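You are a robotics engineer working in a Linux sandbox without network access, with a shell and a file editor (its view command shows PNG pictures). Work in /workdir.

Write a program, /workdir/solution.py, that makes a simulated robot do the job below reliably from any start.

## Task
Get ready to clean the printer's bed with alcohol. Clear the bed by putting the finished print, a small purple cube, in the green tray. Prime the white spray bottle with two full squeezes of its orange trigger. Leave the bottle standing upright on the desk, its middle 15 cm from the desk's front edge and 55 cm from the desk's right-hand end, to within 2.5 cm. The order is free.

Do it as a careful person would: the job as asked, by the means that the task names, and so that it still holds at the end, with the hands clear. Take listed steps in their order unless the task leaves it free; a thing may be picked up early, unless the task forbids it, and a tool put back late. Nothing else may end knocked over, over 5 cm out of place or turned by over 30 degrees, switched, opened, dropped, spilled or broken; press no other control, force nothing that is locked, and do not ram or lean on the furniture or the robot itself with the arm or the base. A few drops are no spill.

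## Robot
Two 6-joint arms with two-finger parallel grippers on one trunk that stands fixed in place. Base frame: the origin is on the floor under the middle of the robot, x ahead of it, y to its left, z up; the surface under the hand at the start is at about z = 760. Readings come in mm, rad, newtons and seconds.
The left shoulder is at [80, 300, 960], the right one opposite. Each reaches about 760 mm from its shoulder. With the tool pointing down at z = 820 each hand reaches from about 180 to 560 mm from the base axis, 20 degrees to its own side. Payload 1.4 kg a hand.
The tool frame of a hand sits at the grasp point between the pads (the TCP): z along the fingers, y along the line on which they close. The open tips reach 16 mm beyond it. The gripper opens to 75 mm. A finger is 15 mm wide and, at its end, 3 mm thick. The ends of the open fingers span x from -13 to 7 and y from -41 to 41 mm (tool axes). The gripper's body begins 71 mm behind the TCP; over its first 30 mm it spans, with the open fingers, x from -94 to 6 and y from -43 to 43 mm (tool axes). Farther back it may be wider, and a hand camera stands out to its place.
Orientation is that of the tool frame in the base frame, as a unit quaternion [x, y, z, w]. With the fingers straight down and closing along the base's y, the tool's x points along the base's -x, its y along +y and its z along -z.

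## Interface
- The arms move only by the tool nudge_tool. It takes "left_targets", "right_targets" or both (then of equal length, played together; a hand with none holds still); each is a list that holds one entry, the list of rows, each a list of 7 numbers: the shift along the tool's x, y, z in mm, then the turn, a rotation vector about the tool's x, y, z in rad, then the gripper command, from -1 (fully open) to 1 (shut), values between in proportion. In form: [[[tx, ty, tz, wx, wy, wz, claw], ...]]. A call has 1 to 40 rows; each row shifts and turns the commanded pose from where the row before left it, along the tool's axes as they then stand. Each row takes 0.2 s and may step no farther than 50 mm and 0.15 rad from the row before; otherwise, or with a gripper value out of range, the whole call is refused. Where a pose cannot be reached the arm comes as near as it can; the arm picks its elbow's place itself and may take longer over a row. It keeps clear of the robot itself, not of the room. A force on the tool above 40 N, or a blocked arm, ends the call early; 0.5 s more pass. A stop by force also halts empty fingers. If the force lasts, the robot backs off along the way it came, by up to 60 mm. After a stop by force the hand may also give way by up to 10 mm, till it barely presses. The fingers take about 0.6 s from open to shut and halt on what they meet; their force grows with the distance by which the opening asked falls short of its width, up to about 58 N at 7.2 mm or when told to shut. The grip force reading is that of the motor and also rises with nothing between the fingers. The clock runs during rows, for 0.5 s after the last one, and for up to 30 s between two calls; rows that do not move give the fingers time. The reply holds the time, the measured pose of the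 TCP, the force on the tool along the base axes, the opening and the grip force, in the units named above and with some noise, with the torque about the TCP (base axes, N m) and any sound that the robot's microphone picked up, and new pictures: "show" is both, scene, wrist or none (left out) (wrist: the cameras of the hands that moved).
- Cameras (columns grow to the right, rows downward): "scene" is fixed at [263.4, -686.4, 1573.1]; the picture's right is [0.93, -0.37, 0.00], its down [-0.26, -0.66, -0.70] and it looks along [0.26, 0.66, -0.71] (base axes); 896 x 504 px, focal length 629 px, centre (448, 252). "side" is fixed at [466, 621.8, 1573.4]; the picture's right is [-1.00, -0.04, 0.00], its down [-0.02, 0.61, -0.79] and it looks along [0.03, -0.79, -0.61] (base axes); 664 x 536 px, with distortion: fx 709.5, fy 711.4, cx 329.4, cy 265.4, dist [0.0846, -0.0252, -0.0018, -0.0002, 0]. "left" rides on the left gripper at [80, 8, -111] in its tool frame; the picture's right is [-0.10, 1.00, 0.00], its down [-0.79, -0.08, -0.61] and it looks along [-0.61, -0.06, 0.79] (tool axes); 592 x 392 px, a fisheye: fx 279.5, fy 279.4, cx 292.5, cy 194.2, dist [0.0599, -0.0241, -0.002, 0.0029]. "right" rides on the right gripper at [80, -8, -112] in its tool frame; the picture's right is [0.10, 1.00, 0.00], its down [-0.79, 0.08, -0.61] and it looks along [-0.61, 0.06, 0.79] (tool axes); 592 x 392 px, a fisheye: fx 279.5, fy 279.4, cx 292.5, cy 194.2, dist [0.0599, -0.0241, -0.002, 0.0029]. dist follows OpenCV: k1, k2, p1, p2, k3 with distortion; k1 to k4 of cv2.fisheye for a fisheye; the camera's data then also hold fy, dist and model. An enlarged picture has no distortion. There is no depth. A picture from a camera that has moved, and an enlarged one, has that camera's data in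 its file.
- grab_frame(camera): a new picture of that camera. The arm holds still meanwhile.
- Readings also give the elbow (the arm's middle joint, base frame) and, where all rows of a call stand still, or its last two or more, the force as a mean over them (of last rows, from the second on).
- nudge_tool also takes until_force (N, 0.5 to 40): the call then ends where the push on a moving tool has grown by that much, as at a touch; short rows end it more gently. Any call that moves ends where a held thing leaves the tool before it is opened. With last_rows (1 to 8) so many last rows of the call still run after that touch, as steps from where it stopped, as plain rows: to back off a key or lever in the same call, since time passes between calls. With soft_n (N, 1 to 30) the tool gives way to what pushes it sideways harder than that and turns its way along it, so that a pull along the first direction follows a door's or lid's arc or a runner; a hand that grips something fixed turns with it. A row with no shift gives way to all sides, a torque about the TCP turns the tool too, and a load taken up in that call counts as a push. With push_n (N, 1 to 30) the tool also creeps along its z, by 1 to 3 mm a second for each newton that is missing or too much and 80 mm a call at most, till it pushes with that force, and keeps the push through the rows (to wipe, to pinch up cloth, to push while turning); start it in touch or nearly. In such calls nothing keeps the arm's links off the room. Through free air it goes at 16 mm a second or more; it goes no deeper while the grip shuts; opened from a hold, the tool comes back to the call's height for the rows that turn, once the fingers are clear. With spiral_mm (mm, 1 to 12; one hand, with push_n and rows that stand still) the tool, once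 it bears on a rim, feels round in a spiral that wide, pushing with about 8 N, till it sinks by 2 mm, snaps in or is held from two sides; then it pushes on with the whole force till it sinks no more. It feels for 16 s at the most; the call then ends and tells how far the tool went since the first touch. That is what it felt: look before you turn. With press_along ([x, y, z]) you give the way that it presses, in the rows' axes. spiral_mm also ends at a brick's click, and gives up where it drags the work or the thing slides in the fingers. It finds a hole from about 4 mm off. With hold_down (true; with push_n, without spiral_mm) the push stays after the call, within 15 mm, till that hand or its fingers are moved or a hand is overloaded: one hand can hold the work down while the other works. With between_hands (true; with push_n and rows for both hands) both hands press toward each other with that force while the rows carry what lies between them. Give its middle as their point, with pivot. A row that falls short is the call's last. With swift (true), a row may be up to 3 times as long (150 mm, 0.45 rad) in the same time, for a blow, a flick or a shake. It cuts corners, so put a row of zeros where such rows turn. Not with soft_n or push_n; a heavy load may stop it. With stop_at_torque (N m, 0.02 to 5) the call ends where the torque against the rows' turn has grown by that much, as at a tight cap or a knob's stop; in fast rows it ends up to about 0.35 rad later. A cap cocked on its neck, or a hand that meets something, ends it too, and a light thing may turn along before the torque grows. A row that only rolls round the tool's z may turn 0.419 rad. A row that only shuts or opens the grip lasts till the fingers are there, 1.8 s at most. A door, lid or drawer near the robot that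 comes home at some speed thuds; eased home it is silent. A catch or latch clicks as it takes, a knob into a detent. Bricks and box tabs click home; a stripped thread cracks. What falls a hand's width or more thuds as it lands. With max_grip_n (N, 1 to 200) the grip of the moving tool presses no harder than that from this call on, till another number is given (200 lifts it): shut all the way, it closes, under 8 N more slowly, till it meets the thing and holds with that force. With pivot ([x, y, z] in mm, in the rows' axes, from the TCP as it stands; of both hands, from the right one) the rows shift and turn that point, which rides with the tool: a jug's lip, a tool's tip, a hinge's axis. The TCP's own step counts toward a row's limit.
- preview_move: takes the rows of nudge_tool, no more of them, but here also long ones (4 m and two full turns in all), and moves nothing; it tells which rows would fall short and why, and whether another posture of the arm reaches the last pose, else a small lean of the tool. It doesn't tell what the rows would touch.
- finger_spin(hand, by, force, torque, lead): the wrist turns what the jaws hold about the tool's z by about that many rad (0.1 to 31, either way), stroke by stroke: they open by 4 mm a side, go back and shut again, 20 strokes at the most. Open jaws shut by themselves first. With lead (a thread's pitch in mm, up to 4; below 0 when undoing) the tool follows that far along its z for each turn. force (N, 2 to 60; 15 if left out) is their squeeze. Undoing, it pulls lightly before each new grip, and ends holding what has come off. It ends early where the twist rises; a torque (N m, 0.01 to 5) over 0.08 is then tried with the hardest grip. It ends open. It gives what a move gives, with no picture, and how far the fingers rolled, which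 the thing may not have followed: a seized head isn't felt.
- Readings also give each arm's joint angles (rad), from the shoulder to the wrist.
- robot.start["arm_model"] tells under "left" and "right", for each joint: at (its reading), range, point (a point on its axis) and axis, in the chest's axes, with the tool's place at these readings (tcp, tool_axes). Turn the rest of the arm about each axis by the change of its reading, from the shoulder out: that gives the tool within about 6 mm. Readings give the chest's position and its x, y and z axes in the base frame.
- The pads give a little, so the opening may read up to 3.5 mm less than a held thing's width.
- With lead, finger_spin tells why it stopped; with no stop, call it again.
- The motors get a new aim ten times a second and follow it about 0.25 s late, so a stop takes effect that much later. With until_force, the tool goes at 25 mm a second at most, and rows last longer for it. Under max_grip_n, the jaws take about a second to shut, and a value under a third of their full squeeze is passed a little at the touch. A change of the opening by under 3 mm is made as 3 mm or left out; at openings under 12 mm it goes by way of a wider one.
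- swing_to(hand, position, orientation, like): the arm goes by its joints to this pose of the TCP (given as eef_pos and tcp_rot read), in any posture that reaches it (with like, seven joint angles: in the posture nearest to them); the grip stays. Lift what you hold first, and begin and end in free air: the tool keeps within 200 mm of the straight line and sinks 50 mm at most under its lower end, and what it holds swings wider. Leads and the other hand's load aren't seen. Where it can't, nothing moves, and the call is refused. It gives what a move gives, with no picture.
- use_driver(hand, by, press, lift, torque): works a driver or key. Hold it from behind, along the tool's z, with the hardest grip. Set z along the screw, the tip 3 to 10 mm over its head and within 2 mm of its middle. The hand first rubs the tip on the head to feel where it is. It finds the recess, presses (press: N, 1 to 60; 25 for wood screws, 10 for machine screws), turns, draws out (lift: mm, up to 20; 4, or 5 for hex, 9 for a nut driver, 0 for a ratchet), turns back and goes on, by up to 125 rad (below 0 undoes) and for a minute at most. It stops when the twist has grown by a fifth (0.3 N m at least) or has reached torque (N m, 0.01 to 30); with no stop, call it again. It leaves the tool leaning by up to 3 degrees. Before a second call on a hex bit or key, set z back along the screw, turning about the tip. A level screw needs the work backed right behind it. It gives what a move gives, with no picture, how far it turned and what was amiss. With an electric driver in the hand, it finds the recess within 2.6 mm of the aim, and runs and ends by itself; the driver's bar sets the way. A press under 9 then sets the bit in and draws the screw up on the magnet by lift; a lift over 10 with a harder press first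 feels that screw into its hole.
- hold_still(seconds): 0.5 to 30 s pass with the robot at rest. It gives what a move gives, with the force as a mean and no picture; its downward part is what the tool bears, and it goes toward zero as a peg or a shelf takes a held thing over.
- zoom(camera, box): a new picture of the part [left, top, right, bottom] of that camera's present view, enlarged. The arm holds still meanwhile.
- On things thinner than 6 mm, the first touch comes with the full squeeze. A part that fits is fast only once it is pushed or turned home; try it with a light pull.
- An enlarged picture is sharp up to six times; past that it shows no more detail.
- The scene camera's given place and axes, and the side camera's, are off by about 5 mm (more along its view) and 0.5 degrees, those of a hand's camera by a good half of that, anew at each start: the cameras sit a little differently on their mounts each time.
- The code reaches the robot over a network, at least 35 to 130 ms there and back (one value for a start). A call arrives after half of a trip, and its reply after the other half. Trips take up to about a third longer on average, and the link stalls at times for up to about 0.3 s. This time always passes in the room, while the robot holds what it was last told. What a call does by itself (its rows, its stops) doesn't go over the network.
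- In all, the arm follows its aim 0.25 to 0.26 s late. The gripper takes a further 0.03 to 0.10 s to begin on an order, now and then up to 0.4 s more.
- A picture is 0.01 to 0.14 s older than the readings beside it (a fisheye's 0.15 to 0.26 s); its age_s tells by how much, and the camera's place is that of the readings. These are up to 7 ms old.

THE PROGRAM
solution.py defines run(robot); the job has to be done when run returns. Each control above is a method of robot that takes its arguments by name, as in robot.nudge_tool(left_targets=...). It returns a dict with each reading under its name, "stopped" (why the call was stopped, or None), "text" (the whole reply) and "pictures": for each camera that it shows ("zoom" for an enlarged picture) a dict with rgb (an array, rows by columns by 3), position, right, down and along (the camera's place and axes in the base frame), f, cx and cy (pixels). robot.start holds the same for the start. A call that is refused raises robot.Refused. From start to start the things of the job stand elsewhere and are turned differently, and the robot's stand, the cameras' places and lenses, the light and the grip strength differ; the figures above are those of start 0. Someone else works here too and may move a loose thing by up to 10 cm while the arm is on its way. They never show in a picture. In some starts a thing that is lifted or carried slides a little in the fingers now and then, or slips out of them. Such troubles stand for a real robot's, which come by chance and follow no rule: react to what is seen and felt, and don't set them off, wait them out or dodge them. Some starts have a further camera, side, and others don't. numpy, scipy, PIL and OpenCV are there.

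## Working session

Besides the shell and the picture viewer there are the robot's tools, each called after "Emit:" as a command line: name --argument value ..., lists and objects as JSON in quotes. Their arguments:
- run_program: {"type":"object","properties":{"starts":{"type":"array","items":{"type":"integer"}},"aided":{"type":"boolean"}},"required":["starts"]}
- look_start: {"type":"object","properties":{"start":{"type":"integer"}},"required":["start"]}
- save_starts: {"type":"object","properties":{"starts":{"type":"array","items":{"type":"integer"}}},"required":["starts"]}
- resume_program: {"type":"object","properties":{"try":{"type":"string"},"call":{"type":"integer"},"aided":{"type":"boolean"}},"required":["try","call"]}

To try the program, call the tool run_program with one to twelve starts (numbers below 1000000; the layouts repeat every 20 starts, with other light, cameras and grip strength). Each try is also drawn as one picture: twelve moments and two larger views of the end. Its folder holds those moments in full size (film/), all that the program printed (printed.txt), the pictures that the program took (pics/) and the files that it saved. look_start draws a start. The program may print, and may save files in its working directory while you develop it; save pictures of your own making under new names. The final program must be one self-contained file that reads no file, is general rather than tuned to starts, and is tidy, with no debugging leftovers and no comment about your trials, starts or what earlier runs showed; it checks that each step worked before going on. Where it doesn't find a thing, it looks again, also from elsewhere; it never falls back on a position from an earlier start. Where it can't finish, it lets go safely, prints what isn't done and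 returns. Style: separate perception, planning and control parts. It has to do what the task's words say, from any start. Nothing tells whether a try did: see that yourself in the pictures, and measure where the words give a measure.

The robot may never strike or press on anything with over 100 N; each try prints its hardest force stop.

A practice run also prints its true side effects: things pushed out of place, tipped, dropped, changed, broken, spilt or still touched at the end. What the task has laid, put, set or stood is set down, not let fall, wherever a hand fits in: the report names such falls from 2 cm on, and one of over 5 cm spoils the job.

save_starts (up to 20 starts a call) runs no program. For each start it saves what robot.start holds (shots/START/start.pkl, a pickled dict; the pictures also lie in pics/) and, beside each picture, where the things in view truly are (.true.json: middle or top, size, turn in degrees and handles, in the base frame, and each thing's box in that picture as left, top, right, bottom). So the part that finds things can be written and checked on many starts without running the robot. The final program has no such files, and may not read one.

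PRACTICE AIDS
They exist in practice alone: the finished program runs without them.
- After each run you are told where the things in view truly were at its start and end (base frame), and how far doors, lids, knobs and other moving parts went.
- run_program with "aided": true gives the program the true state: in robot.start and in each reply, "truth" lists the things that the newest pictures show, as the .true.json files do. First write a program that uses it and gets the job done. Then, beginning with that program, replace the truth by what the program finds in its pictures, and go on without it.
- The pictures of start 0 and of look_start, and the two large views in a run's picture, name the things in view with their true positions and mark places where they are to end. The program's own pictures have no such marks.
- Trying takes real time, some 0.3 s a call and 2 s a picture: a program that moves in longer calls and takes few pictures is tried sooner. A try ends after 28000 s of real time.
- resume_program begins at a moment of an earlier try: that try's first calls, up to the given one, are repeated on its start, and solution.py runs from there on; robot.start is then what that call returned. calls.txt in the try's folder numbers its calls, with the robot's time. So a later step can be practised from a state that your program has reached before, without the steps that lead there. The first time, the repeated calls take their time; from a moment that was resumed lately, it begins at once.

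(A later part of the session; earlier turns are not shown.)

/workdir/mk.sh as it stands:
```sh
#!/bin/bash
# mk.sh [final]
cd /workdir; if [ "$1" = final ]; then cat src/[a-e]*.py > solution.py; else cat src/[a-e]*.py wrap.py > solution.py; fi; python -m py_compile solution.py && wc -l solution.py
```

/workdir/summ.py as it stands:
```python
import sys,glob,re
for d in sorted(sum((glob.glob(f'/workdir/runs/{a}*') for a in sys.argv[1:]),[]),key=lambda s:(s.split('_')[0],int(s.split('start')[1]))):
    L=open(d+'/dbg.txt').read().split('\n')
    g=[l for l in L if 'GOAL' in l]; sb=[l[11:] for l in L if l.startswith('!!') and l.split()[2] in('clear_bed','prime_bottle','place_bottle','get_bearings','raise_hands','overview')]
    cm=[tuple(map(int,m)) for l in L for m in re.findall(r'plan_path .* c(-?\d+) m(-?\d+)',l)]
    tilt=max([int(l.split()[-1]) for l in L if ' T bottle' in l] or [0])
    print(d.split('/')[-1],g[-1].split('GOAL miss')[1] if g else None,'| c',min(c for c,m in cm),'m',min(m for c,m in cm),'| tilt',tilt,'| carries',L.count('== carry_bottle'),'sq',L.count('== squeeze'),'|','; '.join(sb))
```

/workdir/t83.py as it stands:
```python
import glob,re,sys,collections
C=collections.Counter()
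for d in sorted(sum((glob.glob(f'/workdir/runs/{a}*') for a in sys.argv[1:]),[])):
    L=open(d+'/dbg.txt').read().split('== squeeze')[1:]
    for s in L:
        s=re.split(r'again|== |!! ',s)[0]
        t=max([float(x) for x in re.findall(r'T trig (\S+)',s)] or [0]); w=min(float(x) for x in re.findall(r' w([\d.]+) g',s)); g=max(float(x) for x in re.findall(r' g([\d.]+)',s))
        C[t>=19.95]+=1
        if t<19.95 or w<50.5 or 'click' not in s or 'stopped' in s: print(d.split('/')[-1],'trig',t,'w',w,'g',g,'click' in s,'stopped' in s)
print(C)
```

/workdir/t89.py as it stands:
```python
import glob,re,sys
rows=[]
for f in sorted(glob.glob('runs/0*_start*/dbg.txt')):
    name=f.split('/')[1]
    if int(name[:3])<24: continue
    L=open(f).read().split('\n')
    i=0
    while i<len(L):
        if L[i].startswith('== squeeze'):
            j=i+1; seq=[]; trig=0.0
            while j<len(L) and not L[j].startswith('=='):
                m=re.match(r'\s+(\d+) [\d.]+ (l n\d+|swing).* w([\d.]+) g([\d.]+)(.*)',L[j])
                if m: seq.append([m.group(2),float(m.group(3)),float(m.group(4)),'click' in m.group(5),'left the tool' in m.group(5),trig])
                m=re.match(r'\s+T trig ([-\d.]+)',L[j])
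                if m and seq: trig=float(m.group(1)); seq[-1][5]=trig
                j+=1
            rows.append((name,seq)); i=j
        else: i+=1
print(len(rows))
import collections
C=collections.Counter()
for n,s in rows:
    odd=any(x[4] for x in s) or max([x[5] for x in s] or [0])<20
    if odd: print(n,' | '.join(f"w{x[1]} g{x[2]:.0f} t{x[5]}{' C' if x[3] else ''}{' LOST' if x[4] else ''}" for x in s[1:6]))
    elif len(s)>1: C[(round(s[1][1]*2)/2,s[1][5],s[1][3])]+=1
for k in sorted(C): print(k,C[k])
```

```bash
cd /workdir && python t83.py 037; python summ.py 037; python t89.py | grep 037; grep -A14 "== squeeze" runs/037_start200/dbg.txt | cut -c1-130 | head -40
```

```text
037_start200 trig 20.0 w 51.4 g 56.7 True True
Counter({True: 10})
037_start40  seen (-0.5 5.9) true (-5.8 2.5) | c 16 m 22 | tilt 2 | carries 1 sq 2 | 
037_start46  seen (3.1 3.6) true (3.0 2.5) | c 7 m 9 | tilt 2 | carries 1 sq 2 | 
037_start67  seen (1.5 1.1) true (-0.8 0.5) | c 8 m 14 | tilt 2 | carries 1 sq 2 | 
037_start76  seen (1.3 3.1) true (-1.7 0.5) | c 13 m 23 | tilt 2 | carries 1 sq 2 | 
037_start200  seen (-3.7 7.1) true (-7.9 4.5) | c 13 m 18 | tilt 1 | carries 1 sq 2 | 
037_start200 w52.6 g15 t18.8 C LOST | w52.6 g16 t18.7 | w51.4 g57 t20.0 | w63.5 g0 t-0.0 | w75.0 g0 t-0.0
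== squeeze
  49 80.7 l n2 d(0 0 0) -> (675.6 62.8 922.2) y3 p3 F(-4 2 1) w63.0 g0.1 {'max_grip_n': 200} 
  50 82.3 l n4 d(0 0 0) -> (676.0 64.5 922.3) y4 p3 F(1 0 0) w52.6 g15.3 {'max_grip_n': 200} stopped in row 2 (left hand): the hel
      T trig 18.8
      T bottle [683.0, 69.0, 873.0] 89.0 tilt 1
  51 83.1 swing (676 64 922) -> (676.0 64.4 922.3) F(1 -1 -1) w52.6 g16.4  
      T trig 18.7
  52 84.3 l n3 d(0 0 0) -> (675.8 64.3 922.2) y4 p3 F(-0 -0 0) w51.4 g56.7 {'max_grip_n': 200} 
      T trig 20.0
  53 86.1 l n4 d(0 0 0) -> (675.7 63.0 922.0) y3 p3 F(2 -1 0) w63.5 g0.5 {'max_grip_n': 200} 
      T trig -0.0
      T bottle [682.0, 71.0, 873.0] 90.0 tilt 1
  54 87.2 l n2 d(0 0 0) -> (675.6 63.2 921.8) y3 p3 F(-1 -1 0) w75.0 g0.0 {'max_grip_n': 200} 
      T bottle [682.0, 70.0, 872.0] 88.0 tilt 0
== centre_on_neck
--
== squeeze
  57 90.7 l n2 d(0 0 0) -> (676.3 59.6 919.8) y2 p3 F(5 -3 -1) w63.0 g0.1 {'max_grip_n': 200} 
  58 92.4 l n4 d(0 0 0) -> (676.6 62.6 919.7) y2 p4 F(4 -2 1) w51.2 g32.8 {'max_grip_n': 200}  heard: click
      T trig 20.0
      T bottle [682.0, 67.0, 873.0] 88.0 tilt 1
  59 93.6 l n3 d(0 0 0) -> (676.6 62.8 919.7) y2 p4 F(4 -3 -1) w51.0 g56.4 {'max_grip_n': 200} 
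  60 94.9 l n4 d(0 0 0) -> (676.4 60.0 920.0) y1 p4 F(2 -2 -2) w63.0 g0.1 {'max_grip_n': 200} 
      T trig -0.0
      T bottle [682.0, 69.0, 873.0] 87.0 tilt 1
  61 96.1 l n2 d(0 0 0) -> (676.5 59.6 919.9) y1 p4 F(3 -3 -1) w75.0 g0.1 {'max_grip_n': 200} 
      T bottle [682.0, 67.0, 872.0] 87.0 tilt 0
== centre_on_neck
    [62] again bottle(681 75 760) y267 m0.55 err(-2 -1 0) y-0 E(3.6 0.5 -0.8)(5 4 -11) axis(-24.1 11.6 -2.5)
  63 98.1 l n2 d(-3 -6 2) -> (674.8 56.1 920.4) y1 p4 F(6 -2 -4) w75.0 g0.1  
        miss (-0.4 -0.0 -3.0) sag (1 -11 -1 -1 -1 1) 
```

```bash
cd /workdir && ./mk.sh final && cp solution.py final_038.py && md5sum solution.py && awk 'length>120' solution.py | wc -l && grep -c -E "pickle|dbg|truth|open\(" solution.py
```

```text
1683 solution.py
0430aae3e96eec586ebf45adf72df0f9  solution.py
0
0
```

Emit:
run_program --starts '[210,211,212,213,214,215,216,217,218,219]'

```text
start 210: the program ran to its end; ended at 165 s after 104 calls; force stops 0; side effects: none; picture: runs/038_start210/film.png
truly, at the start (base frame, mm): test cube middle [638.0, -101.0, 918.0], turned -159.0 degrees; finished parts tray middle [533.0, -174.0, 775.0], turned -128.0 degrees; alcohol spray trigger middle [435.0, 71.0, 940.0], turned to -0.0 degrees (shut 0.0, open 20.0); alcohol spray middle [435.0, 102.0, 872.0], turned 90.0 degrees; oak desk middle [746.0, 395.0, 380.0], turned -90.0 degrees; printed gear middle [535.0, -248.0, 767.0], turned -88.0 degrees; printed bracket middle [491.0, -151.0, 782.0], turned -116.0 degrees; front right levelling wheel middle [630.0, -285.0, 875.0], turned to -0.0 degrees (shut -1080.0, open 1080.0); test cube middle [550.0, -146.0, 774.0], turned -111.0 degrees; printed gear middle [594.0, -187.0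, 767.0], turned -108.0 degrees; printed bracket middle [645.0, 290.0, 778.0], turned -66.0 degrees; printed bracket middle [529.0, -97.0, 782.0], turned -128.0 degrees; test cube middle [577.0, -122.0, 774.0], turned -128.0 degrees; printed gear middle [619.0, -149.0, 767.0], turned -128.0 degrees; front left levelling wheel middle [630.0, -113.0, 875.0], turned to -0.0 degrees (shut -1080.0, open 1080.0); test cube middle [660.0, 408.0, 770.0], turned -39.0 degrees
truly, at the end (base frame, mm): test cube middle [477.0, -212.0, 774.0], turned -120.0 degrees; finished parts tray middle [533.0, -174.0, 775.0], turned -128.0 degrees; alcohol spray trigger middle [475.0, 3.0, 940.0], turned to -0.0 degrees (shut 0.0, open 20.0); alcohol spray middle [477.0, 33.0, 872.0], turned 86.0 degrees; oak desk middle [746.0, 395.0, 380.0], turned -90.0 degrees; printed bracket middle [491.0, -151.0, 782.0], turned -116.0 degrees; printed gear middle [535.0, -248.0, 767.0], turned -88.0 degrees; test cube middle [550.0, -146.0, 774.0], turned -111.0 degrees; printed bracket middle [529.0, -97.0, 782.0], turned -128.0 degrees; front left levelling wheel middle [630.0, -113.0, 875.0], turned to -0.0 degrees (shut -1080.0, open 1080.0); front right levelling wheel middle [630.0, -285.0, 875.0], turned to -0.0 degrees (shut -1080.0, open 1080.0); test cube middle [577.0, -122.0, 774.0], turned -128.0 degrees; printed gear middle [594.0, -187.0, 767.0], turned -108.0 degrees; printed gear middle [619.0, -149.0, 767.0], turned -128.0 degrees; build sheet middle [712.0, -199.0, 907.0], turned -90.0 degrees; print bed middle [715.0, -199.0, 896.0], slid to 110.0 (shut -50.0, open 110.0)
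truly, parts that move: alcohol spray trigger turns from 0 (shut) to 20 (open) degrees: -0 at the start, -0 to 20 on the way, -0 at the end; front right levelling wheel turns from -1080 (shut) to 1080 (open) degrees: -0 at the start, -0 to -0 on the way, -0 at the end; front left levelling wheel turns from -1080 (shut) to 1080 (open) degrees: -0 at the start, -0 to -0 on the way, -0 at the end; print bed slides from -50 (shut) to 110 (open) mm: 110 at the start, 110 to 110 on the way, 110 at the end; printer start button slides from 0 (shut) to 2 (open) mm: -0 at the start, -0 to -0 on the way, -0 at the end; menu knob turns from 0 (shut) to 280 (open) degrees: 0 at the start, 0 to 0 on the way, 0 at the end; rear left levelling wheel turns from -1080 (shut) to 1080 (open) degrees: -0 at the start, -0 to -0 on the way, -0 at the end; light bar switch turns from -13 (shut) to 13 (open) degrees: 13 at the start, 13 to 13 on the way, 13 at the end
The job is done.

start 211: the program ran to its end; ended at 210 s after 133 calls; force stops 0; side effects: none; picture: runs/038_start211/film.png
truly, at the start (base frame, mm): test cube middle [630.0, -169.0, 918.0], turned 118.0 degrees; finished parts tray middle [417.0, -131.0, 775.0], turned 5.0 degrees; alcohol spray trigger middle [508.0, 121.0, 940.0], turned to -0.0 degrees (shut 0.0, open 20.0); alcohol spray middle [508.0, 152.0, 872.0], turned 90.0 degrees; oak desk middle [746.0, 395.0, 380.0], turned -90.0 degrees; printed bracket middle [364.0, -187.0, 782.0], turned 5.0 degrees; printed bracket middle [429.0, -177.0, 782.0], turned 17.0 degrees; test cube middle [385.0, -138.0, 774.0], turned 22.0 degrees; test cube middle [349.0, -134.0, 774.0], turned 5.0 degrees; front right levelling wheel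 middle [630.0, -285.0, 875.0], turned to -0.0 degrees (shut -1080.0, open 1080.0); printed gear middle [340.0, -86.0, 767.0], turned 5.0 degrees; printed gear middle [384.0, -78.0, 767.0], turned 25.0 degrees; printed gear middle [470.0, -79.0, 767.0], turned 45.0 degrees; printed bracket middle [645.0, 290.0, 778.0], turned -66.0 degrees; front left levelling wheel middle [630.0, -113.0, 875.0], turned to -0.0 degrees (shut -1080.0, open 1080.0); test cube middle [660.0, 408.0, 770.0], turned -39.0 degrees
truly, at the end (base frame, mm): test cube middle [476.0, -142.0, 774.0], turned 116.0 degrees; finished parts tray middle [417.0, -131.0, 775.0], turned 5.0 degrees; alcohol spray trigger middle [474.0, 7.0, 940.0], turned to -0.0 degrees (shut 0.0, open 20.0); alcohol spray middle [483.0, 37.0, 872.0], turned 73.0 degrees; oak desk middle [746.0, 395.0, 380.0], turned -90.0 degrees; printed bracket middle [364.0, -187.0, 782.0], turned 5.0 degrees; test cube middle [349.0, -134.0, 774.0], turned 5.0 degrees; test cube middle [385.0, -138.0, 774.0], turned 22.0 degrees; printed gear middle [340.0, -86.0, 767.0], turned 5.0 degrees; printed bracket middle [429.0, -177.0, 782.0], turned 17.0 degrees; printed gear middle [384.0, -78.0, 767.0], turned 25.0 degrees; printed gear middle [470.0, -79.0, 767.0], turned 45.0 degrees; front left levelling wheel middle [630.0, -113.0, 875.0], turned to -0.0 degrees (shut -1080.0, open 1080.0); front right levelling wheel middle [630.0, -285.0, 875.0], turned to -0.0 degrees (shut -1080.0, open 1080.0); printed bracket middle [645.0, 290.0, 778.0], turned -66.0 degrees; build sheet middle [712.0, -199.0, 907.0], turned -90.0 degrees
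truly, parts that move: alcohol spray trigger turns from 0 (shut) to 20 (open) degrees: -0 at the start, -0 to 20 on the way, -0 at the end; front right levelling wheel turns from -1080 (shut) to 1080 (open) degrees: -0 at the start, -0 to -0 on the way, -0 at the end; front left levelling wheel turns from -1080 (shut) to 1080 (open) degrees: -0 at the start, -0 to -0 on the way, -0 at the end; print bed slides from -50 (shut) to 110 (open) mm: 110 at the start, 110 to 110 on the way, 110 at the end; printer start button slides from 0 (shut) to 2 (open) mm: -0 at the start, -0 to -0 on the way, -0 at the end; printer gantry slides from -26 (shut) to 160 (open) mm: 160 at the start, 160 to 160 on the way, 160 at the end; left print head slides from 0 (shut) to 290 (open) mm: -0 at the start, -0 to -0 on the way, -0 at the end; right hot end fan turns from 0 (shut) to 360 (open) degrees: -0 at the start, -0 to -0 on the way, -0 at the end
Setback: the bottle has slipped in the fingers.
The job is done.

start 212: the program ran to its end; ended at 164 s after 108 calls; force stops 0; side effects: none; picture: runs/038_start212/film.png
truly, at the start (base frame, mm): test cube middle [664.0, -132.0, 918.0], turned -163.0 degrees; finished parts tray middle [557.0, -312.0, 775.0], turned -76.0 degrees; alcohol spray trigger middle [628.0, 90.0, 940.0], turned to -0.0 degrees (shut 0.0, open 20.0); alcohol spray middle [628.0, 121.0, 872.0], turned 90.0 degrees; oak desk middle [796.0, 395.0, 380.0], turned -90.0 degrees; printed bracket middle [493.0, -268.0, 782.0], turned -76.0 degrees; printed bracket middle [513.0, -331.0, 782.0], turned -64.0 degrees; test cube middle [545.0, -282.0, 774.0], turned -59.0 degrees; test cube middle [543.0, -245.0, 774.0], turned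 -76.0 degrees; printed gear middle [589.0, -228.0, 767.0], turned -76.0 degrees; printed gear middle [604.0, -271.0, 767.0], turned -56.0 degrees; printed gear middle [617.0, -356.0, 767.0], turned -36.0 degrees; front right levelling wheel middle [680.0, -285.0, 875.0], turned to -0.0 degrees (shut -1080.0, open 1080.0); printed bracket middle [695.0, 290.0, 778.0], turned -66.0 degrees; front left levelling wheel middle [680.0, -113.0, 875.0], turned to -0.0 degrees (shut -1080.0, open 1080.0); test cube middle [710.0, 408.0, 770.0], turned -39.0 degrees
truly, at the end (base frame, mm): test cube middle [555.0, -374.0, 774.0], turned 133.0 degrees; finished parts tray middle [557.0, -312.0, 775.0], turned -76.0 degrees; alcohol spray trigger middle [522.0, 4.0, 940.0], turned to -0.0 degrees (shut 0.0, open 20.0); alcohol spray middle [523.0, 34.0, 872.0], turned 87.0 degrees; oak desk middle [796.0, 395.0, 380.0], turned -90.0 degrees; printed bracket middle [493.0, -268.0, 782.0], turned -76.0 degrees; test cube middle [543.0, -245.0, 774.0], turned -76.0 degrees; printed bracket middle [513.0, -331.0, 782.0], turned -64.0 degrees; test cube middle [545.0, -282.0, 774.0], turned -59.0 degrees; printed gear middle [589.0, -228.0, 767.0], turned -76.0 degrees; printed gear middle [604.0, -271.0, 767.0], turned -56.0 degrees; front left levelling wheel middle [680.0, -113.0, 875.0], turned to 0.0 degrees (shut -1080.0, open 1080.0); front right levelling wheel middle [680.0, -285.0, 875.0], turned to 0.0 degrees (shut -1080.0, open 1080.0); printed gear middle [617.0, -356.0, 767.0], turned -36.0 degrees; build sheet middle [762.0, -199.0, 907.0], turned -90.0 degrees; print bed middle [765.0, -199.0, 896.0], slid to 110.0 (shut -50.0, open 110.0)
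truly, parts that move: alcohol spray trigger turns from 0 (shut) to 20 (open) degrees: -0 at the start, -0 to 20 on the way, -0 at the end; front right levelling wheel turns from -1080 (shut) to 1080 (open) degrees: -0 at the start, -0 to -0 on the way, 0 at the end; front left levelling wheel turns from -1080 (shut) to 1080 (open) degrees: -0 at the start, -0 to -0 on the way, 0 at the end; print bed slides from -50 (shut) to 110 (open) mm: 110 at the start, 110 to 110 on the way, 110 at the end; printer start button slides from 0 (shut) to 2 (open) mm: -0 at the start, -0 to -0 on the way, -0 at the end; menu knob turns from 0 (shut) to 280 (open) degrees: 0 at the start, 0 to 0 on the way, 0 at the end; rear left levelling wheel turns from -1080 (shut) to 1080 (open) degrees: -0 at the start, -0 to -0 on the way, 0 at the end; left hot end fan turns from 0 (shut) to 360 (open) degrees: 0 at the start, 0 to 0 on the way, 0 at the end
The job is done.

start 213: the program ran to its end; ended at 162 s after 108 calls; force stops 0; side effects: none; picture: runs/038_start213/film.png
truly, at the start (base frame, mm): test cube middle [667.0, -142.0, 918.0], turned -150.0 degrees; finished parts tray middle [484.0, -304.0, 775.0], turned -138.0 degrees; alcohol spray trigger middle [636.0, 100.0, 940.0], turned to -0.0 degrees (shut 0.0, open 20.0); alcohol spray middle [636.0, 131.0, 872.0], turned 90.0 degrees; oak desk middle [796.0, 395.0, 380.0], turned -90.0 degrees; printed bracket middle [446.0, -275.0, 782.0], turned -126.0 degrees; test cube middle [505.0, -280.0, 774.0], turned -121.0 degrees; printed gear middle [473.0, -377.0, 767.0], turned -98.0 degrees; printed bracket middle [493.0, -227.0, 782.0], turned -138.0 degrees; test cube middle [536.0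, -260.0, 774.0], turned -138.0 degrees; printed gear middle [542.0, -327.0, 767.0], turned -118.0 degrees; printed gear middle [573.0, -293.0, 767.0], turned -138.0 degrees; front right levelling wheel middle [680.0, -285.0, 875.0], turned to -0.0 degrees (shut -1080.0, open 1080.0); printed bracket middle [695.0, 290.0, 778.0], turned -66.0 degrees; front left levelling wheel middle [680.0, -113.0, 875.0], turned to -0.0 degrees (shut -1080.0, open 1080.0); test cube middle [710.0, 408.0, 770.0], turned -39.0 degrees
truly, at the end (base frame, mm): test cube middle [420.0, -325.0, 774.0], turned -135.0 degrees; finished parts tray middle [484.0, -304.0, 775.0], turned -138.0 degrees; alcohol spray trigger middle [528.0, 10.0, 940.0], turned to -0.0 degrees (shut 0.0, open 20.0); alcohol spray middle [534.0, 40.0, 872.0], turned 79.0 degrees; oak desk middle [796.0, 395.0, 380.0], turned -90.0 degrees; printed bracket middle [446.0, -275.0, 782.0], turned -126.0 degrees; printed bracket middle [493.0, -227.0, 782.0], turned -138.0 degrees; test cube middle [505.0, -280.0, 774.0], turned -121.0 degrees; test cube middle [536.0, -260.0, 774.0], turned -138.0 degrees; printed gear middle [473.0, -377.0, 767.0], turned -98.0 degrees; printed gear middle [542.0, -327.0, 767.0], turned -118.0 degrees; printed gear middle [573.0, -293.0, 767.0], turned -138.0 degrees; front left levelling wheel middle [680.0, -113.0, 875.0], turned to 0.0 degrees (shut -1080.0, open 1080.0); front right levelling wheel middle [680.0, -285.0, 875.0], turned to 0.0 degrees (shut -1080.0, open 1080.0); build sheet middle [762.0, -199.0, 907.0], turned -90.0 degrees; print bed middle [765.0, -199.0, 896.0], slid to 110.0 (shut -50.0, open 110.0)
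truly, parts that move: alcohol spray trigger turns from 0 (shut) to 20 (open) degrees: -0 at the start, -0 to 20 on the way, -0 at the end; front right levelling wheel turns from -1080 (shut) to 1080 (open) degrees: -0 at the start, -0 to -0 on the way, 0 at the end; front left levelling wheel turns from -1080 (shut) to 1080 (open) degrees: -0 at the start, -0 to -0 on the way, 0 at the end; print bed slides from -50 (shut) to 110 (open) mm: 110 at the start, 110 to 110 on the way, 110 at the end; menu knob turns from 0 (shut) to 280 (open) degrees: 0 at the start, 0 to 0 on the way, 0 at the end; rear left levelling wheel turns from -1080 (shut) to 1080 (open) degrees: -0 at the start, -0 to -0 on the way, 0 at the end; light bar switch turns from -13 (shut) to 13 (open) degrees: 13 at the start, 13 to 13 on the way, 13 at the end; left hot end fan turns from 0 (shut) to 360 (open) degrees: 0 at the start, 0 to 0 on the way, 0 at the end
The job is done.

start 214: the program ran to its end; ended at 165 s after 106 calls; force stops 0; side effects: none; picture: runs/038_start214/film.png
truly, at the start (base frame, mm): test cube middle [713.0, -107.0, 918.0], turned 61.0 degrees; finished parts tray middle [552.0, -188.0, 775.0], turned 69.0 degrees; alcohol spray trigger middle [588.0, 157.0, 940.0], turned to -0.0 degrees (shut 0.0, open 20.0); alcohol spray middle [588.0, 188.0, 872.0], turned 90.0 degrees; oak desk middle [796.0, 445.0, 380.0], turned -90.0 degrees; printed gear middle [477.0, -237.0, 767.0], turned 69.0 degrees; test cube middle [525.0, -250.0, 774.0], turned 69.0 degrees; printed gear middle [490.0, -194.0, 767.0], turned 89.0 degrees; test cube middle [544.0, -219.0, 774.0], turned 86.0 degrees; printed bracket middle [579.0, -260.0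, 782.0], turned 69.0 degrees; printed bracket middle [599.0, -197.0, 782.0], turned 81.0 degrees; printed gear middle [529.0, -118.0, 767.0], turned 109.0 degrees; front right levelling wheel middle [680.0, -235.0, 875.0], turned to -0.0 degrees (shut -1080.0, open 1080.0); printed bracket middle [695.0, 340.0, 778.0], turned -66.0 degrees; test cube middle [710.0, 458.0, 770.0], turned -39.0 degrees; front left levelling wheel middle [680.0, -63.0, 875.0], turned to -0.0 degrees (shut -1080.0, open 1080.0)
truly, at the end (base frame, mm): test cube middle [592.0, -140.0, 774.0], turned 73.0 degrees; finished parts tray middle [552.0, -188.0, 775.0], turned 69.0 degrees; alcohol spray trigger middle [525.0, 55.0, 940.0], turned to -0.0 degrees (shut 0.0, open 20.0); alcohol spray middle [526.0, 86.0, 872.0], turned 87.0 degrees; oak desk middle [796.0, 445.0, 380.0], turned -90.0 degrees; printed gear middle [490.0, -194.0, 767.0], turned 89.0 degrees; printed gear middle [477.0, -237.0, 767.0], turned 69.0 degrees; printed gear middle [529.0, -118.0, 767.0], turned 109.0 degrees; test cube middle [525.0, -250.0, 774.0], turned 69.0 degrees; test cube middle [544.0, -219.0, 774.0], turned 86.0 degrees; printed bracket middle [599.0, -197.0, 782.0], turned 81.0 degrees; printed bracket middle [579.0, -260.0, 782.0], turned 69.0 degrees; front left levelling wheel middle [680.0, -63.0, 875.0], turned to -0.0 degrees (shut -1080.0, open 1080.0); front right levelling wheel middle [680.0, -235.0, 875.0], turned to -0.0 degrees (shut -1080.0, open 1080.0); build sheet middle [761.0, -149.0, 907.0], turned -90.0 degrees; print bed middle [765.0, -149.0, 896.0], slid to 110.0 (shut -50.0, open 110.0)
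truly, parts that move: alcohol spray trigger turns from 0 (shut) to 20 (open) degrees: -0 at the start, -0 to 20 on the way, -0 at the end; front right levelling wheel turns from -1080 (shut) to 1080 (open) degrees: -0 at the start, -0 to -0 on the way, -0 at the end; front left levelling wheel turns from -1080 (shut) to 1080 (open) degrees: -0 at the start, -0 to -0 on the way, -0 at the end; print bed slides from -50 (shut) to 110 (open) mm: 110 at the start, 110 to 110 on the way, 110 at the end; printer start button slides from 0 (shut) to 2 (open) mm: -0 at the start, -0 to -0 on the way, -0 at the end; menu knob turns from 0 (shut) to 280 (open) degrees: 0 at the start, 0 to 0 on the way, 0 at the end; rear left levelling wheel turns from -1080 (shut) to 1080 (open) degrees: -0 at the start, -0 to -0 on the way, -0 at the end; left hot end fan turns from 0 (shut) to 360 (open) degrees: 0 at the start, 0 to 0 on the way, 0 at the end
The job is done.

start 215: the program ran to its end; ended at 168 s after 110 calls; force stops 0; side effects: none; picture: runs/038_start215/film.png
truly, at the start (base frame, mm): test cube middle [738.0, -161.0, 918.0], turned -74.0 degrees; finished parts tray middle [646.0, -202.0, 775.0], turned -110.0 degrees; alcohol spray trigger middle [584.0, 165.0, 940.0], turned to -0.0 degrees (shut 0.0, open 20.0); alcohol spray middle [584.0, 196.0, 872.0], turned 90.0 degrees; oak desk middle [846.0, 395.0, 380.0], turned -90.0 degrees; printed bracket middle [599.0, -194.0, 782.0], turned -98.0 degrees; printed gear middle [671.0, -271.0, 767.0], turned -70.0 degrees; printed bracket middle [617.0, -130.0, 782.0], turned -110.0 degrees; test cube middle [653.0, -171.0, 774.0], turned -93.0 degrees; front right levelling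 wheel middle [730.0, -285.0, 875.0], turned to -0.0 degrees (shut -1080.0, open 1080.0); test cube middle [672.0, -139.0, 774.0], turned -110.0 degrees; printed gear middle [708.0, -194.0, 767.0], turned -90.0 degrees; printed bracket middle [745.0, 290.0, 778.0], turned -66.0 degrees; printed gear middle [719.0, -151.0, 767.0], turned -110.0 degrees; front left levelling wheel middle [730.0, -113.0, 875.0], turned to -0.0 degrees (shut -1080.0, open 1080.0); test cube middle [760.0, 408.0, 770.0], turned -39.0 degrees
truly, at the end (base frame, mm): test cube middle [612.0, -248.0, 774.0], turned -37.0 degrees; finished parts tray middle [646.0, -202.0, 775.0], turned -109.0 degrees; alcohol spray trigger middle [583.0, 13.0, 940.0], turned to -0.0 degrees (shut 0.0, open 20.0); alcohol spray middle [584.0, 43.0, 872.0], turned 87.0 degrees; oak desk middle [846.0, 395.0, 380.0], turned -90.0 degrees; printed bracket middle [599.0, -194.0, 782.0], turned -97.0 degrees; printed bracket middle [617.0, -130.0, 782.0], turned -109.0 degrees; test cube middle [653.0, -170.0, 774.0], turned -92.0 degrees; test cube middle [672.0, -139.0, 774.0], turned -109.0 degrees; front left levelling wheel middle [730.0, -113.0, 875.0], turned to 0.0 degrees (shut -1080.0, open 1080.0); front right levelling wheel middle [730.0, -285.0, 875.0], turned to 0.0 degrees (shut -1080.0, open 1080.0); printed gear middle [671.0, -271.0, 767.0], turned -69.0 degrees; printed gear middle [708.0, -194.0, 767.0], turned -89.0 degrees; printed gear middle [719.0, -151.0, 767.0], turned -109.0 degrees; build sheet middle [812.0, -199.0, 907.0], turned -90.0 degrees; print bed middle [815.0, -199.0, 896.0], slid to 110.0 (shut -50.0, open 110.0)
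truly, parts that move: alcohol spray trigger turns from 0 (shut) to 20 (open) degrees: -0 at the start, -0 to 20 on the way, -0 at the end; front right levelling wheel turns from -1080 (shut) to 1080 (open) degrees: -0 at the start, -0 to -0 on the way, 0 at the end; front left levelling wheel turns from -1080 (shut) to 1080 (open) degrees: -0 at the start, -0 to -0 on the way, 0 at the end; print bed slides from -50 (shut) to 110 (open) mm: 110 at the start, 110 to 110 on the way, 110 at the end; printer start button slides from 0 (shut) to 2 (open) mm: -0 at the start, -0 to -0 on the way, -0 at the end; menu knob turns from 0 (shut) to 280 (open) degrees: 0 at the start, 0 to 0 on the way, 0 at the end; rear left levelling wheel turns from -1080 (shut) to 1080 (open) degrees: -0 at the start, -0 to -0 on the way, 0 at the end; light bar switch turns from -13 (shut) to 13 (open) degrees: 13 at the start, 13 to 13 on the way, 13 at the end
The job is done.

start 216: the program ran to its end; ended at 167 s after 114 calls; force stops 0; side effects: none; picture: runs/038_start216/film.png
truly, at the start (base frame, mm): test cube middle [628.0, -103.0, 918.0], turned -93.0 degrees; finished parts tray middle [486.0, -283.0, 775.0], turned -153.0 degrees; alcohol spray trigger middle [602.0, 160.0, 940.0], turned to -0.0 degrees (shut 0.0, open 20.0); alcohol spray middle [602.0, 191.0, 872.0], turned 90.0 degrees; oak desk middle [746.0, 395.0, 380.0], turned -90.0 degrees; printed gear middle [456.0, -351.0, 767.0], turned -113.0 degrees; printed bracket middle [458.0, -245.0, 782.0], turned -141.0 degrees; test cube middle [513.0, -265.0, 774.0], turned -136.0 degrees; printed gear middle [536.0, -320.0, 767.0], turned -133.0 degrees; printed bracket middle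 [515.0, -211.0, 782.0], turned -153.0 degrees; test cube middle [548.0, -255.0, 774.0], turned -153.0 degrees; printed gear middle [575.0, -297.0, 767.0], turned -153.0 degrees; front right levelling wheel middle [630.0, -285.0, 875.0], turned to -0.0 degrees (shut -1080.0, open 1080.0); printed bracket middle [645.0, 290.0, 778.0], turned -66.0 degrees; front left levelling wheel middle [630.0, -113.0, 875.0], turned to -0.0 degrees (shut -1080.0, open 1080.0); test cube middle [660.0, 408.0, 770.0], turned -39.0 degrees
truly, at the end (base frame, mm): test cube middle [414.0, -287.0, 774.0], turned -57.0 degrees; finished parts tray middle [486.0, -283.0, 775.0], turned -153.0 degrees; alcohol spray trigger middle [469.0, 5.0, 940.0], turned to -0.0 degrees (shut 0.0, open 20.0); alcohol spray middle [477.0, 35.0, 872.0], turned 75.0 degrees; oak desk middle [746.0, 395.0, 380.0], turned -90.0 degrees; printed bracket middle [458.0, -245.0, 782.0], turned -141.0 degrees; printed bracket middle [515.0, -211.0, 782.0], turned -153.0 degrees; test cube middle [513.0, -265.0, 774.0], turned -136.0 degrees; printed gear middle [456.0, -351.0, 767.0], turned -113.0 degrees; test cube middle [548.0, -255.0, 774.0], turned -153.0 degrees; printed gear middle [536.0, -320.0, 767.0], turned -133.0 degrees; front left levelling wheel middle [630.0, -113.0, 875.0], turned to 0.0 degrees (shut -1080.0, open 1080.0); front right levelling wheel middle [630.0, -285.0, 875.0], turned to 0.0 degrees (shut -1080.0, open 1080.0); printed gear middle [575.0, -296.0, 767.0], turned -153.0 degrees; printed bracket middle [645.0, 290.0, 778.0], turned -66.0 degrees; build sheet middle [712.0, -199.0, 907.0], turned -90.0 degrees
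truly, parts that move: alcohol spray trigger turns from 0 (shut) to 20 (open) degrees: -0 at the start, -0 to 20 on the way, -0 at the end; front right levelling wheel turns from -1080 (shut) to 1080 (open) degrees: -0 at the start, -0 to -0 on the way, 0 at the end; front left levelling wheel turns from -1080 (shut) to 1080 (open) degrees: -0 at the start, -0 to -0 on the way, 0 at the end; print bed slides from -50 (shut) to 110 (open) mm: 110 at the start, 110 to 110 on the way, 110 at the end; printer start button slides from 0 (shut) to 2 (open) mm: -0 at the start, -0 to -0 on the way, -0 at the end; menu knob turns from 0 (shut) to 280 (open) degrees: 0 at the start, 0 to 0 on the way, 0 at the end; left hot end fan turns from 0 (shut) to 360 (open) degrees: 0 at the start, 0 to 0 on the way, 0 at the end; rear left levelling wheel turns from -1080 (shut) to 1080 (open) degrees: -0 at the start, -0 to -0 on the way, 0 at the end
The job is done.

start 217: the program ran to its end; ended at 163 s after 106 calls; force stops 0; side effects: none; picture: runs/038_start217/film.png
truly, at the start (base frame, mm): test cube middle [681.0, -171.0, 918.0], turned 3.0 degrees; finished parts tray middle [476.0, -195.0, 775.0], turned 30.0 degrees; alcohol spray trigger middle [616.0, 8.0, 940.0], turned to -0.0 degrees (shut 0.0, open 20.0); alcohol spray middle [616.0, 39.0, 872.0], turned 90.0 degrees; oak desk middle [796.0, 345.0, 380.0], turned -90.0 degrees; printed bracket middle [452.0, -268.0, 782.0], turned 30.0 degrees; test cube middle [416.0, -227.0, 774.0], turned 30.0 degrees; test cube middle [450.0, -215.0, 774.0], turned 47.0 degrees; printed bracket middle [507.0, -231.0, 782.0], turned 42.0 degrees; printed gear middle [387.0, -187.0, 767.0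], turned 30.0 degrees; printed gear middle [424.0, -161.0, 767.0], turned 50.0 degrees; printed gear middle [501.0, -126.0, 767.0], turned 70.0 degrees; front right levelling wheel middle [680.0, -335.0, 875.0], turned to -0.0 degrees (shut -1080.0, open 1080.0); front left levelling wheel middle [680.0, -163.0, 875.0], turned to -0.0 degrees (shut -1080.0, open 1080.0); printed bracket middle [695.0, 240.0, 778.0], turned -66.0 degrees; test cube middle [710.0, 358.0, 770.0], turned -39.0 degrees
truly, at the end (base frame, mm): test cube middle [535.0, -184.0, 774.0], turned 59.0 degrees; finished parts tray middle [476.0, -195.0, 775.0], turned 30.0 degrees; alcohol spray trigger middle [527.0, -44.0, 940.0], turned to -0.0 degrees (shut 0.0, open 20.0); alcohol spray middle [529.0, -13.0, 872.0], turned 86.0 degrees; oak desk middle [796.0, 345.0, 380.0], turned -90.0 degrees; test cube middle [416.0, -227.0, 774.0], turned 30.0 degrees; printed gear middle [387.0, -187.0, 767.0], turned 30.0 degrees; printed bracket middle [452.0, -268.0, 782.0], turned 30.0 degrees; test cube middle [450.0, -215.0, 774.0], turned 47.0 degrees; printed gear middle [424.0, -161.0, 767.0], turned 50.0 degrees; printed bracket middle [507.0, -231.0, 782.0], turned 42.0 degrees; printed gear middle [501.0, -126.0, 767.0], turned 70.0 degrees; front left levelling wheel middle [680.0, -163.0, 875.0], turned to 0.0 degrees (shut -1080.0, open 1080.0); front right levelling wheel middle [680.0, -335.0, 875.0], turned to 0.0 degrees (shut -1080.0, open 1080.0); build sheet middle [762.0, -249.0, 907.0], turned -90.0 degrees; print bed middle [765.0, -249.0, 896.0], slid to 110.0 (shut -50.0, open 110.0)
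truly, parts that move: alcohol spray trigger turns from 0 (shut) to 20 (open) degrees: -0 at the start, -0 to 20 on the way, -0 at the end; front right levelling wheel turns from -1080 (shut) to 1080 (open) degrees: -0 at the start, -0 to -0 on the way, 0 at the end; front left levelling wheel turns from -1080 (shut) to 1080 (open) degrees: -0 at the start, -0 to -0 on the way, 0 at the end; print bed slides from -50 (shut) to 110 (open) mm: 110 at the start, 110 to 110 on the way, 110 at the end; printer start button slides from 0 (shut) to 2 (open) mm: -0 at the start, -0 to -0 on the way, -0 at the end; menu knob turns from 0 (shut) to 280 (open) degrees: 0 at the start, 0 to 0 on the way, 0 at the end; left hot end fan turns from 0 (shut) to 360 (open) degrees: 0 at the start, 0 to 0 on the way, 0 at the end; printer power switch turns from -13 (shut) to 13 (open) degrees: 13 at the start, 13 to 13 on the way, 13 at the end
The job is done.

start 218: the program ran to its end; ended at 161 s after 105 calls; force stops 0; side effects: none; picture: runs/038_start218/film.png
truly, at the start (base frame, mm): test cube middle [735.0, -140.0, 918.0], turned 36.0 degrees; finished parts tray middle [503.0, -146.0, 775.0], turned 178.0 degrees; alcohol spray trigger middle [474.0, 73.0, 940.0], turned to -0.0 degrees (shut 0.0, open 20.0); alcohol spray middle [474.0, 104.0, 872.0], turned 90.0 degrees; oak desk middle [796.0, 395.0, 380.0], turned -90.0 degrees; printed gear middle [444.0, -191.0, 767.0], turned -142.0 degrees; printed gear middle [529.0, -203.0, 767.0], turned -162.0 degrees; printed gear middle [574.0, -201.0, 767.0], turned 178.0 degrees; test cube middle [535.0, -143.0, 774.0], turned -165.0 degrees; test cube middle [571.0, -151.0, 774.0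], turned 178.0 degrees; printed bracket middle [497.0, -99.0, 782.0], turned -170.0 degrees; front right levelling wheel middle [680.0, -285.0, 875.0], turned to -0.0 degrees (shut -1080.0, open 1080.0); printed bracket middle [563.0, -97.0, 782.0], turned 178.0 degrees; printed bracket middle [695.0, 290.0, 778.0], turned -66.0 degrees; front left levelling wheel middle [680.0, -113.0, 875.0], turned to -0.0 degrees (shut -1080.0, open 1080.0); test cube middle [710.0, 408.0, 770.0], turned -39.0 degrees
truly, at the end (base frame, mm): test cube middle [439.0, -116.0, 774.0], turned 4.0 degrees; finished parts tray middle [504.0, -146.0, 775.0], turned 178.0 degrees; alcohol spray trigger middle [521.0, 5.0, 940.0], turned to -0.0 degrees (shut 0.0, open 20.0); alcohol spray middle [524.0, 36.0, 872.0], turned 84.0 degrees; oak desk middle [796.0, 395.0, 380.0], turned -90.0 degrees; printed gear middle [445.0, -191.0, 767.0], turned -142.0 degrees; printed bracket middle [497.0, -99.0, 782.0], turned -170.0 degrees; printed gear middle [529.0, -203.0, 767.0], turned -162.0 degrees; test cube middle [536.0, -143.0, 774.0], turned -165.0 degrees; test cube middle [572.0, -151.0, 774.0], turned 178.0 degrees; printed gear middle [575.0, -201.0, 767.0], turned 178.0 degrees; printed bracket middle [564.0, -97.0, 782.0], turned 178.0 degrees; front left levelling wheel middle [680.0, -113.0, 875.0], turned to 0.0 degrees (shut -1080.0, open 1080.0); front right levelling wheel middle [680.0, -285.0, 875.0], turned to 0.0 degrees (shut -1080.0, open 1080.0); build sheet middle [762.0, -199.0, 907.0], turned -90.0 degrees; print bed middle [765.0, -199.0, 896.0], slid to 110.0 (shut -50.0, open 110.0)
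truly, parts that move: alcohol spray trigger turns from 0 (shut) to 20 (open) degrees: -0 at the start, -0 to 20 on the way, -0 at the end; front right levelling wheel turns from -1080 (shut) to 1080 (open) degrees: -0 at the start, -0 to -0 on the way, 0 at the end; front left levelling wheel turns from -1080 (shut) to 1080 (open) degrees: -0 at the start, -0 to -0 on the way, 0 at the end; print bed slides from -50 (shut) to 110 (open) mm: 110 at the start, 110 to 110 on the way, 110 at the end; printer start button slides from 0 (shut) to 2 (open) mm: -0 at the start, -0 to -0 on the way, -0 at the end; menu knob turns from 0 (shut) to 280 (open) degrees: 0 at the start, 0 to 0 on the way, 0 at the end; rear left levelling wheel turns from -1080 (shut) to 1080 (open) degrees: -0 at the start, -0 to -0 on the way, 0 at the end; light bar switch turns from -13 (shut) to 13 (open) degrees: 13 at the start, 13 to 13 on the way, 13 at the end
The job is done.

start 219: the program ran to its end; ended at 195 s after 130 calls; force stops 0; side effects: none; picture: runs/038_start219/film.png
truly, at the start (base frame, mm): test cube middle [620.0, -144.0, 918.0], turned -62.0 degrees; finished parts tray middle [509.0, -179.0, 775.0], turned 117.0 degrees; alcohol spray trigger middle [631.0, 95.0, 940.0], turned to -0.0 degrees (shut 0.0, open 20.0); alcohol spray middle [631.0, 126.0, 872.0], turned 90.0 degrees; oak desk middle [746.0, 395.0, 380.0], turned -90.0 degrees; printed gear middle [472.0, -229.0, 767.0], turned 137.0 degrees; printed gear middle [496.0, -268.0, 767.0], turned 117.0 degrees; test cube middle [537.0, -241.0, 774.0], turned 117.0 degrees; printed gear middle [441.0, -149.0, 767.0], turned 157.0 degrees; test cube middle [527.0, -206.0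, 774.0], turned 134.0 degrees; printed bracket middle [581.0, -208.0, 782.0], turned 117.0 degrees; front right levelling wheel middle [630.0, -285.0, 875.0], turned to -0.0 degrees (shut -1080.0, open 1080.0); printed bracket middle [547.0, -151.0, 782.0], turned 129.0 degrees; printed bracket middle [645.0, 290.0, 778.0], turned -66.0 degrees; front left levelling wheel middle [630.0, -113.0, 875.0], turned to -0.0 degrees (shut -1080.0, open 1080.0); test cube middle [660.0, 408.0, 770.0], turned -39.0 degrees
truly, at the end (base frame, mm): test cube middle [492.0, -119.0, 774.0], turned -59.0 degrees; finished parts tray middle [509.0, -179.0, 775.0], turned 117.0 degrees; alcohol spray trigger middle [475.0, 12.0, 940.0], turned to -0.0 degrees (shut 0.0, open 20.0); alcohol spray middle [477.0, 43.0, 872.0], turned 87.0 degrees; oak desk middle [746.0, 395.0, 380.0], turned -90.0 degrees; printed gear middle [441.0, -149.0, 767.0], turned 157.0 degrees; printed gear middle [472.0, -229.0, 767.0], turned 137.0 degrees; printed gear middle [496.0, -268.0, 767.0], turned 117.0 degrees; test cube middle [527.0, -206.0, 774.0], turned 134.0 degrees; test cube middle [537.0, -241.0, 774.0], turned 117.0 degrees; printed bracket middle [547.0, -151.0, 782.0], turned 129.0 degrees; front left levelling wheel middle [630.0, -113.0, 875.0], turned to 0.0 degrees (shut -1080.0, open 1080.0); front right levelling wheel middle [630.0, -285.0, 875.0], turned to 0.0 degrees (shut -1080.0, open 1080.0); printed bracket middle [581.0, -208.0, 782.0], turned 117.0 degrees; printed bracket middle [645.0, 290.0, 778.0], turned -66.0 degrees; build sheet middle [712.0, -199.0, 907.0], turned -90.0 degrees
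truly, parts that move: alcohol spray trigger turns from 0 (shut) to 20 (open) degrees: -0 at the start, -0 to 20 on the way, -0 at the end; front right levelling wheel turns from -1080 (shut) to 1080 (open) degrees: -0 at the start, -0 to -0 on the way, 0 at the end; front left levelling wheel turns from -1080 (shut) to 1080 (open) degrees: -0 at the start, -0 to -0 on the way, 0 at the end; print bed slides from -50 (shut) to 110 (open) mm: 110 at the start, 110 to 110 on the way, 110 at the end; printer start button slides from 0 (shut) to 2 (open) mm: -0 at the start, -0 to -0 on the way, -0 at the end; menu knob turns from 0 (shut) to 280 (open) degrees: 0 at the start, 0 to 0 on the way, 0 at the end; rear left levelling wheel turns from -1080 (shut) to 1080 (open) degrees: -0 at the start, -0 to -0 on the way, 0 at the end; left hot end fan turns from 0 (shut) to 360 (open) degrees: 0 at the start, 0 to 0 on the way, 0 at the end
Setback: the trigger did not go all the way.
The job is done.
```

```bash
cd /workdir; awk 'NR>=38 && NR<=92 {d=$2-p; printf "%s:%.1f%s ", $1, d, ($4=="swing_to"?"S":($4=="zoom"?"Z":""))} {p=$2}' runs/038_start219/calls.txt; echo; ls runs/038_start219/pics | grep left.png | tr '\n' ' '
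```

```text
38:3.4 39:0.8 40:1.5 41:0.8 42:1.3 43:0.8 44:1.5 45:0.8 46:1.4 47:1.7 48:1.2 49:2.2 50:1.2 51:0.8 52:1.2 53:0.8 54:1.2 55:3.1 56:0.8S 57:1.8 58:1.3 59:0.8 60:1.3 61:1.4 62:2.0 63:0.9 64:3.0 65:0.8 66:3.4 67:0.7 68:1.6 69:0.8 70:1.5 71:0.8 72:1.6 73:0.7 74:1.5 75:1.8 76:1.2 77:1.6 78:1.2 79:0.7 80:1.7 81:2.0 82:5.1 83:1.4 84:0.7 85:4.9 86:2.8 87:0.8 88:3.4 89:0.8 90:1.6 91:0.8 92:1.3 
000_left.png 046_left.png 048_left.png 051_left.png 053_left.png 056_left.png 063_left.png 073_left.png 081_left.png 083_left.png 086_left.png 088_left.png 090_left.png 097_left.png 108_left.png 110_left.png 113_left.png 115_left.png 
```

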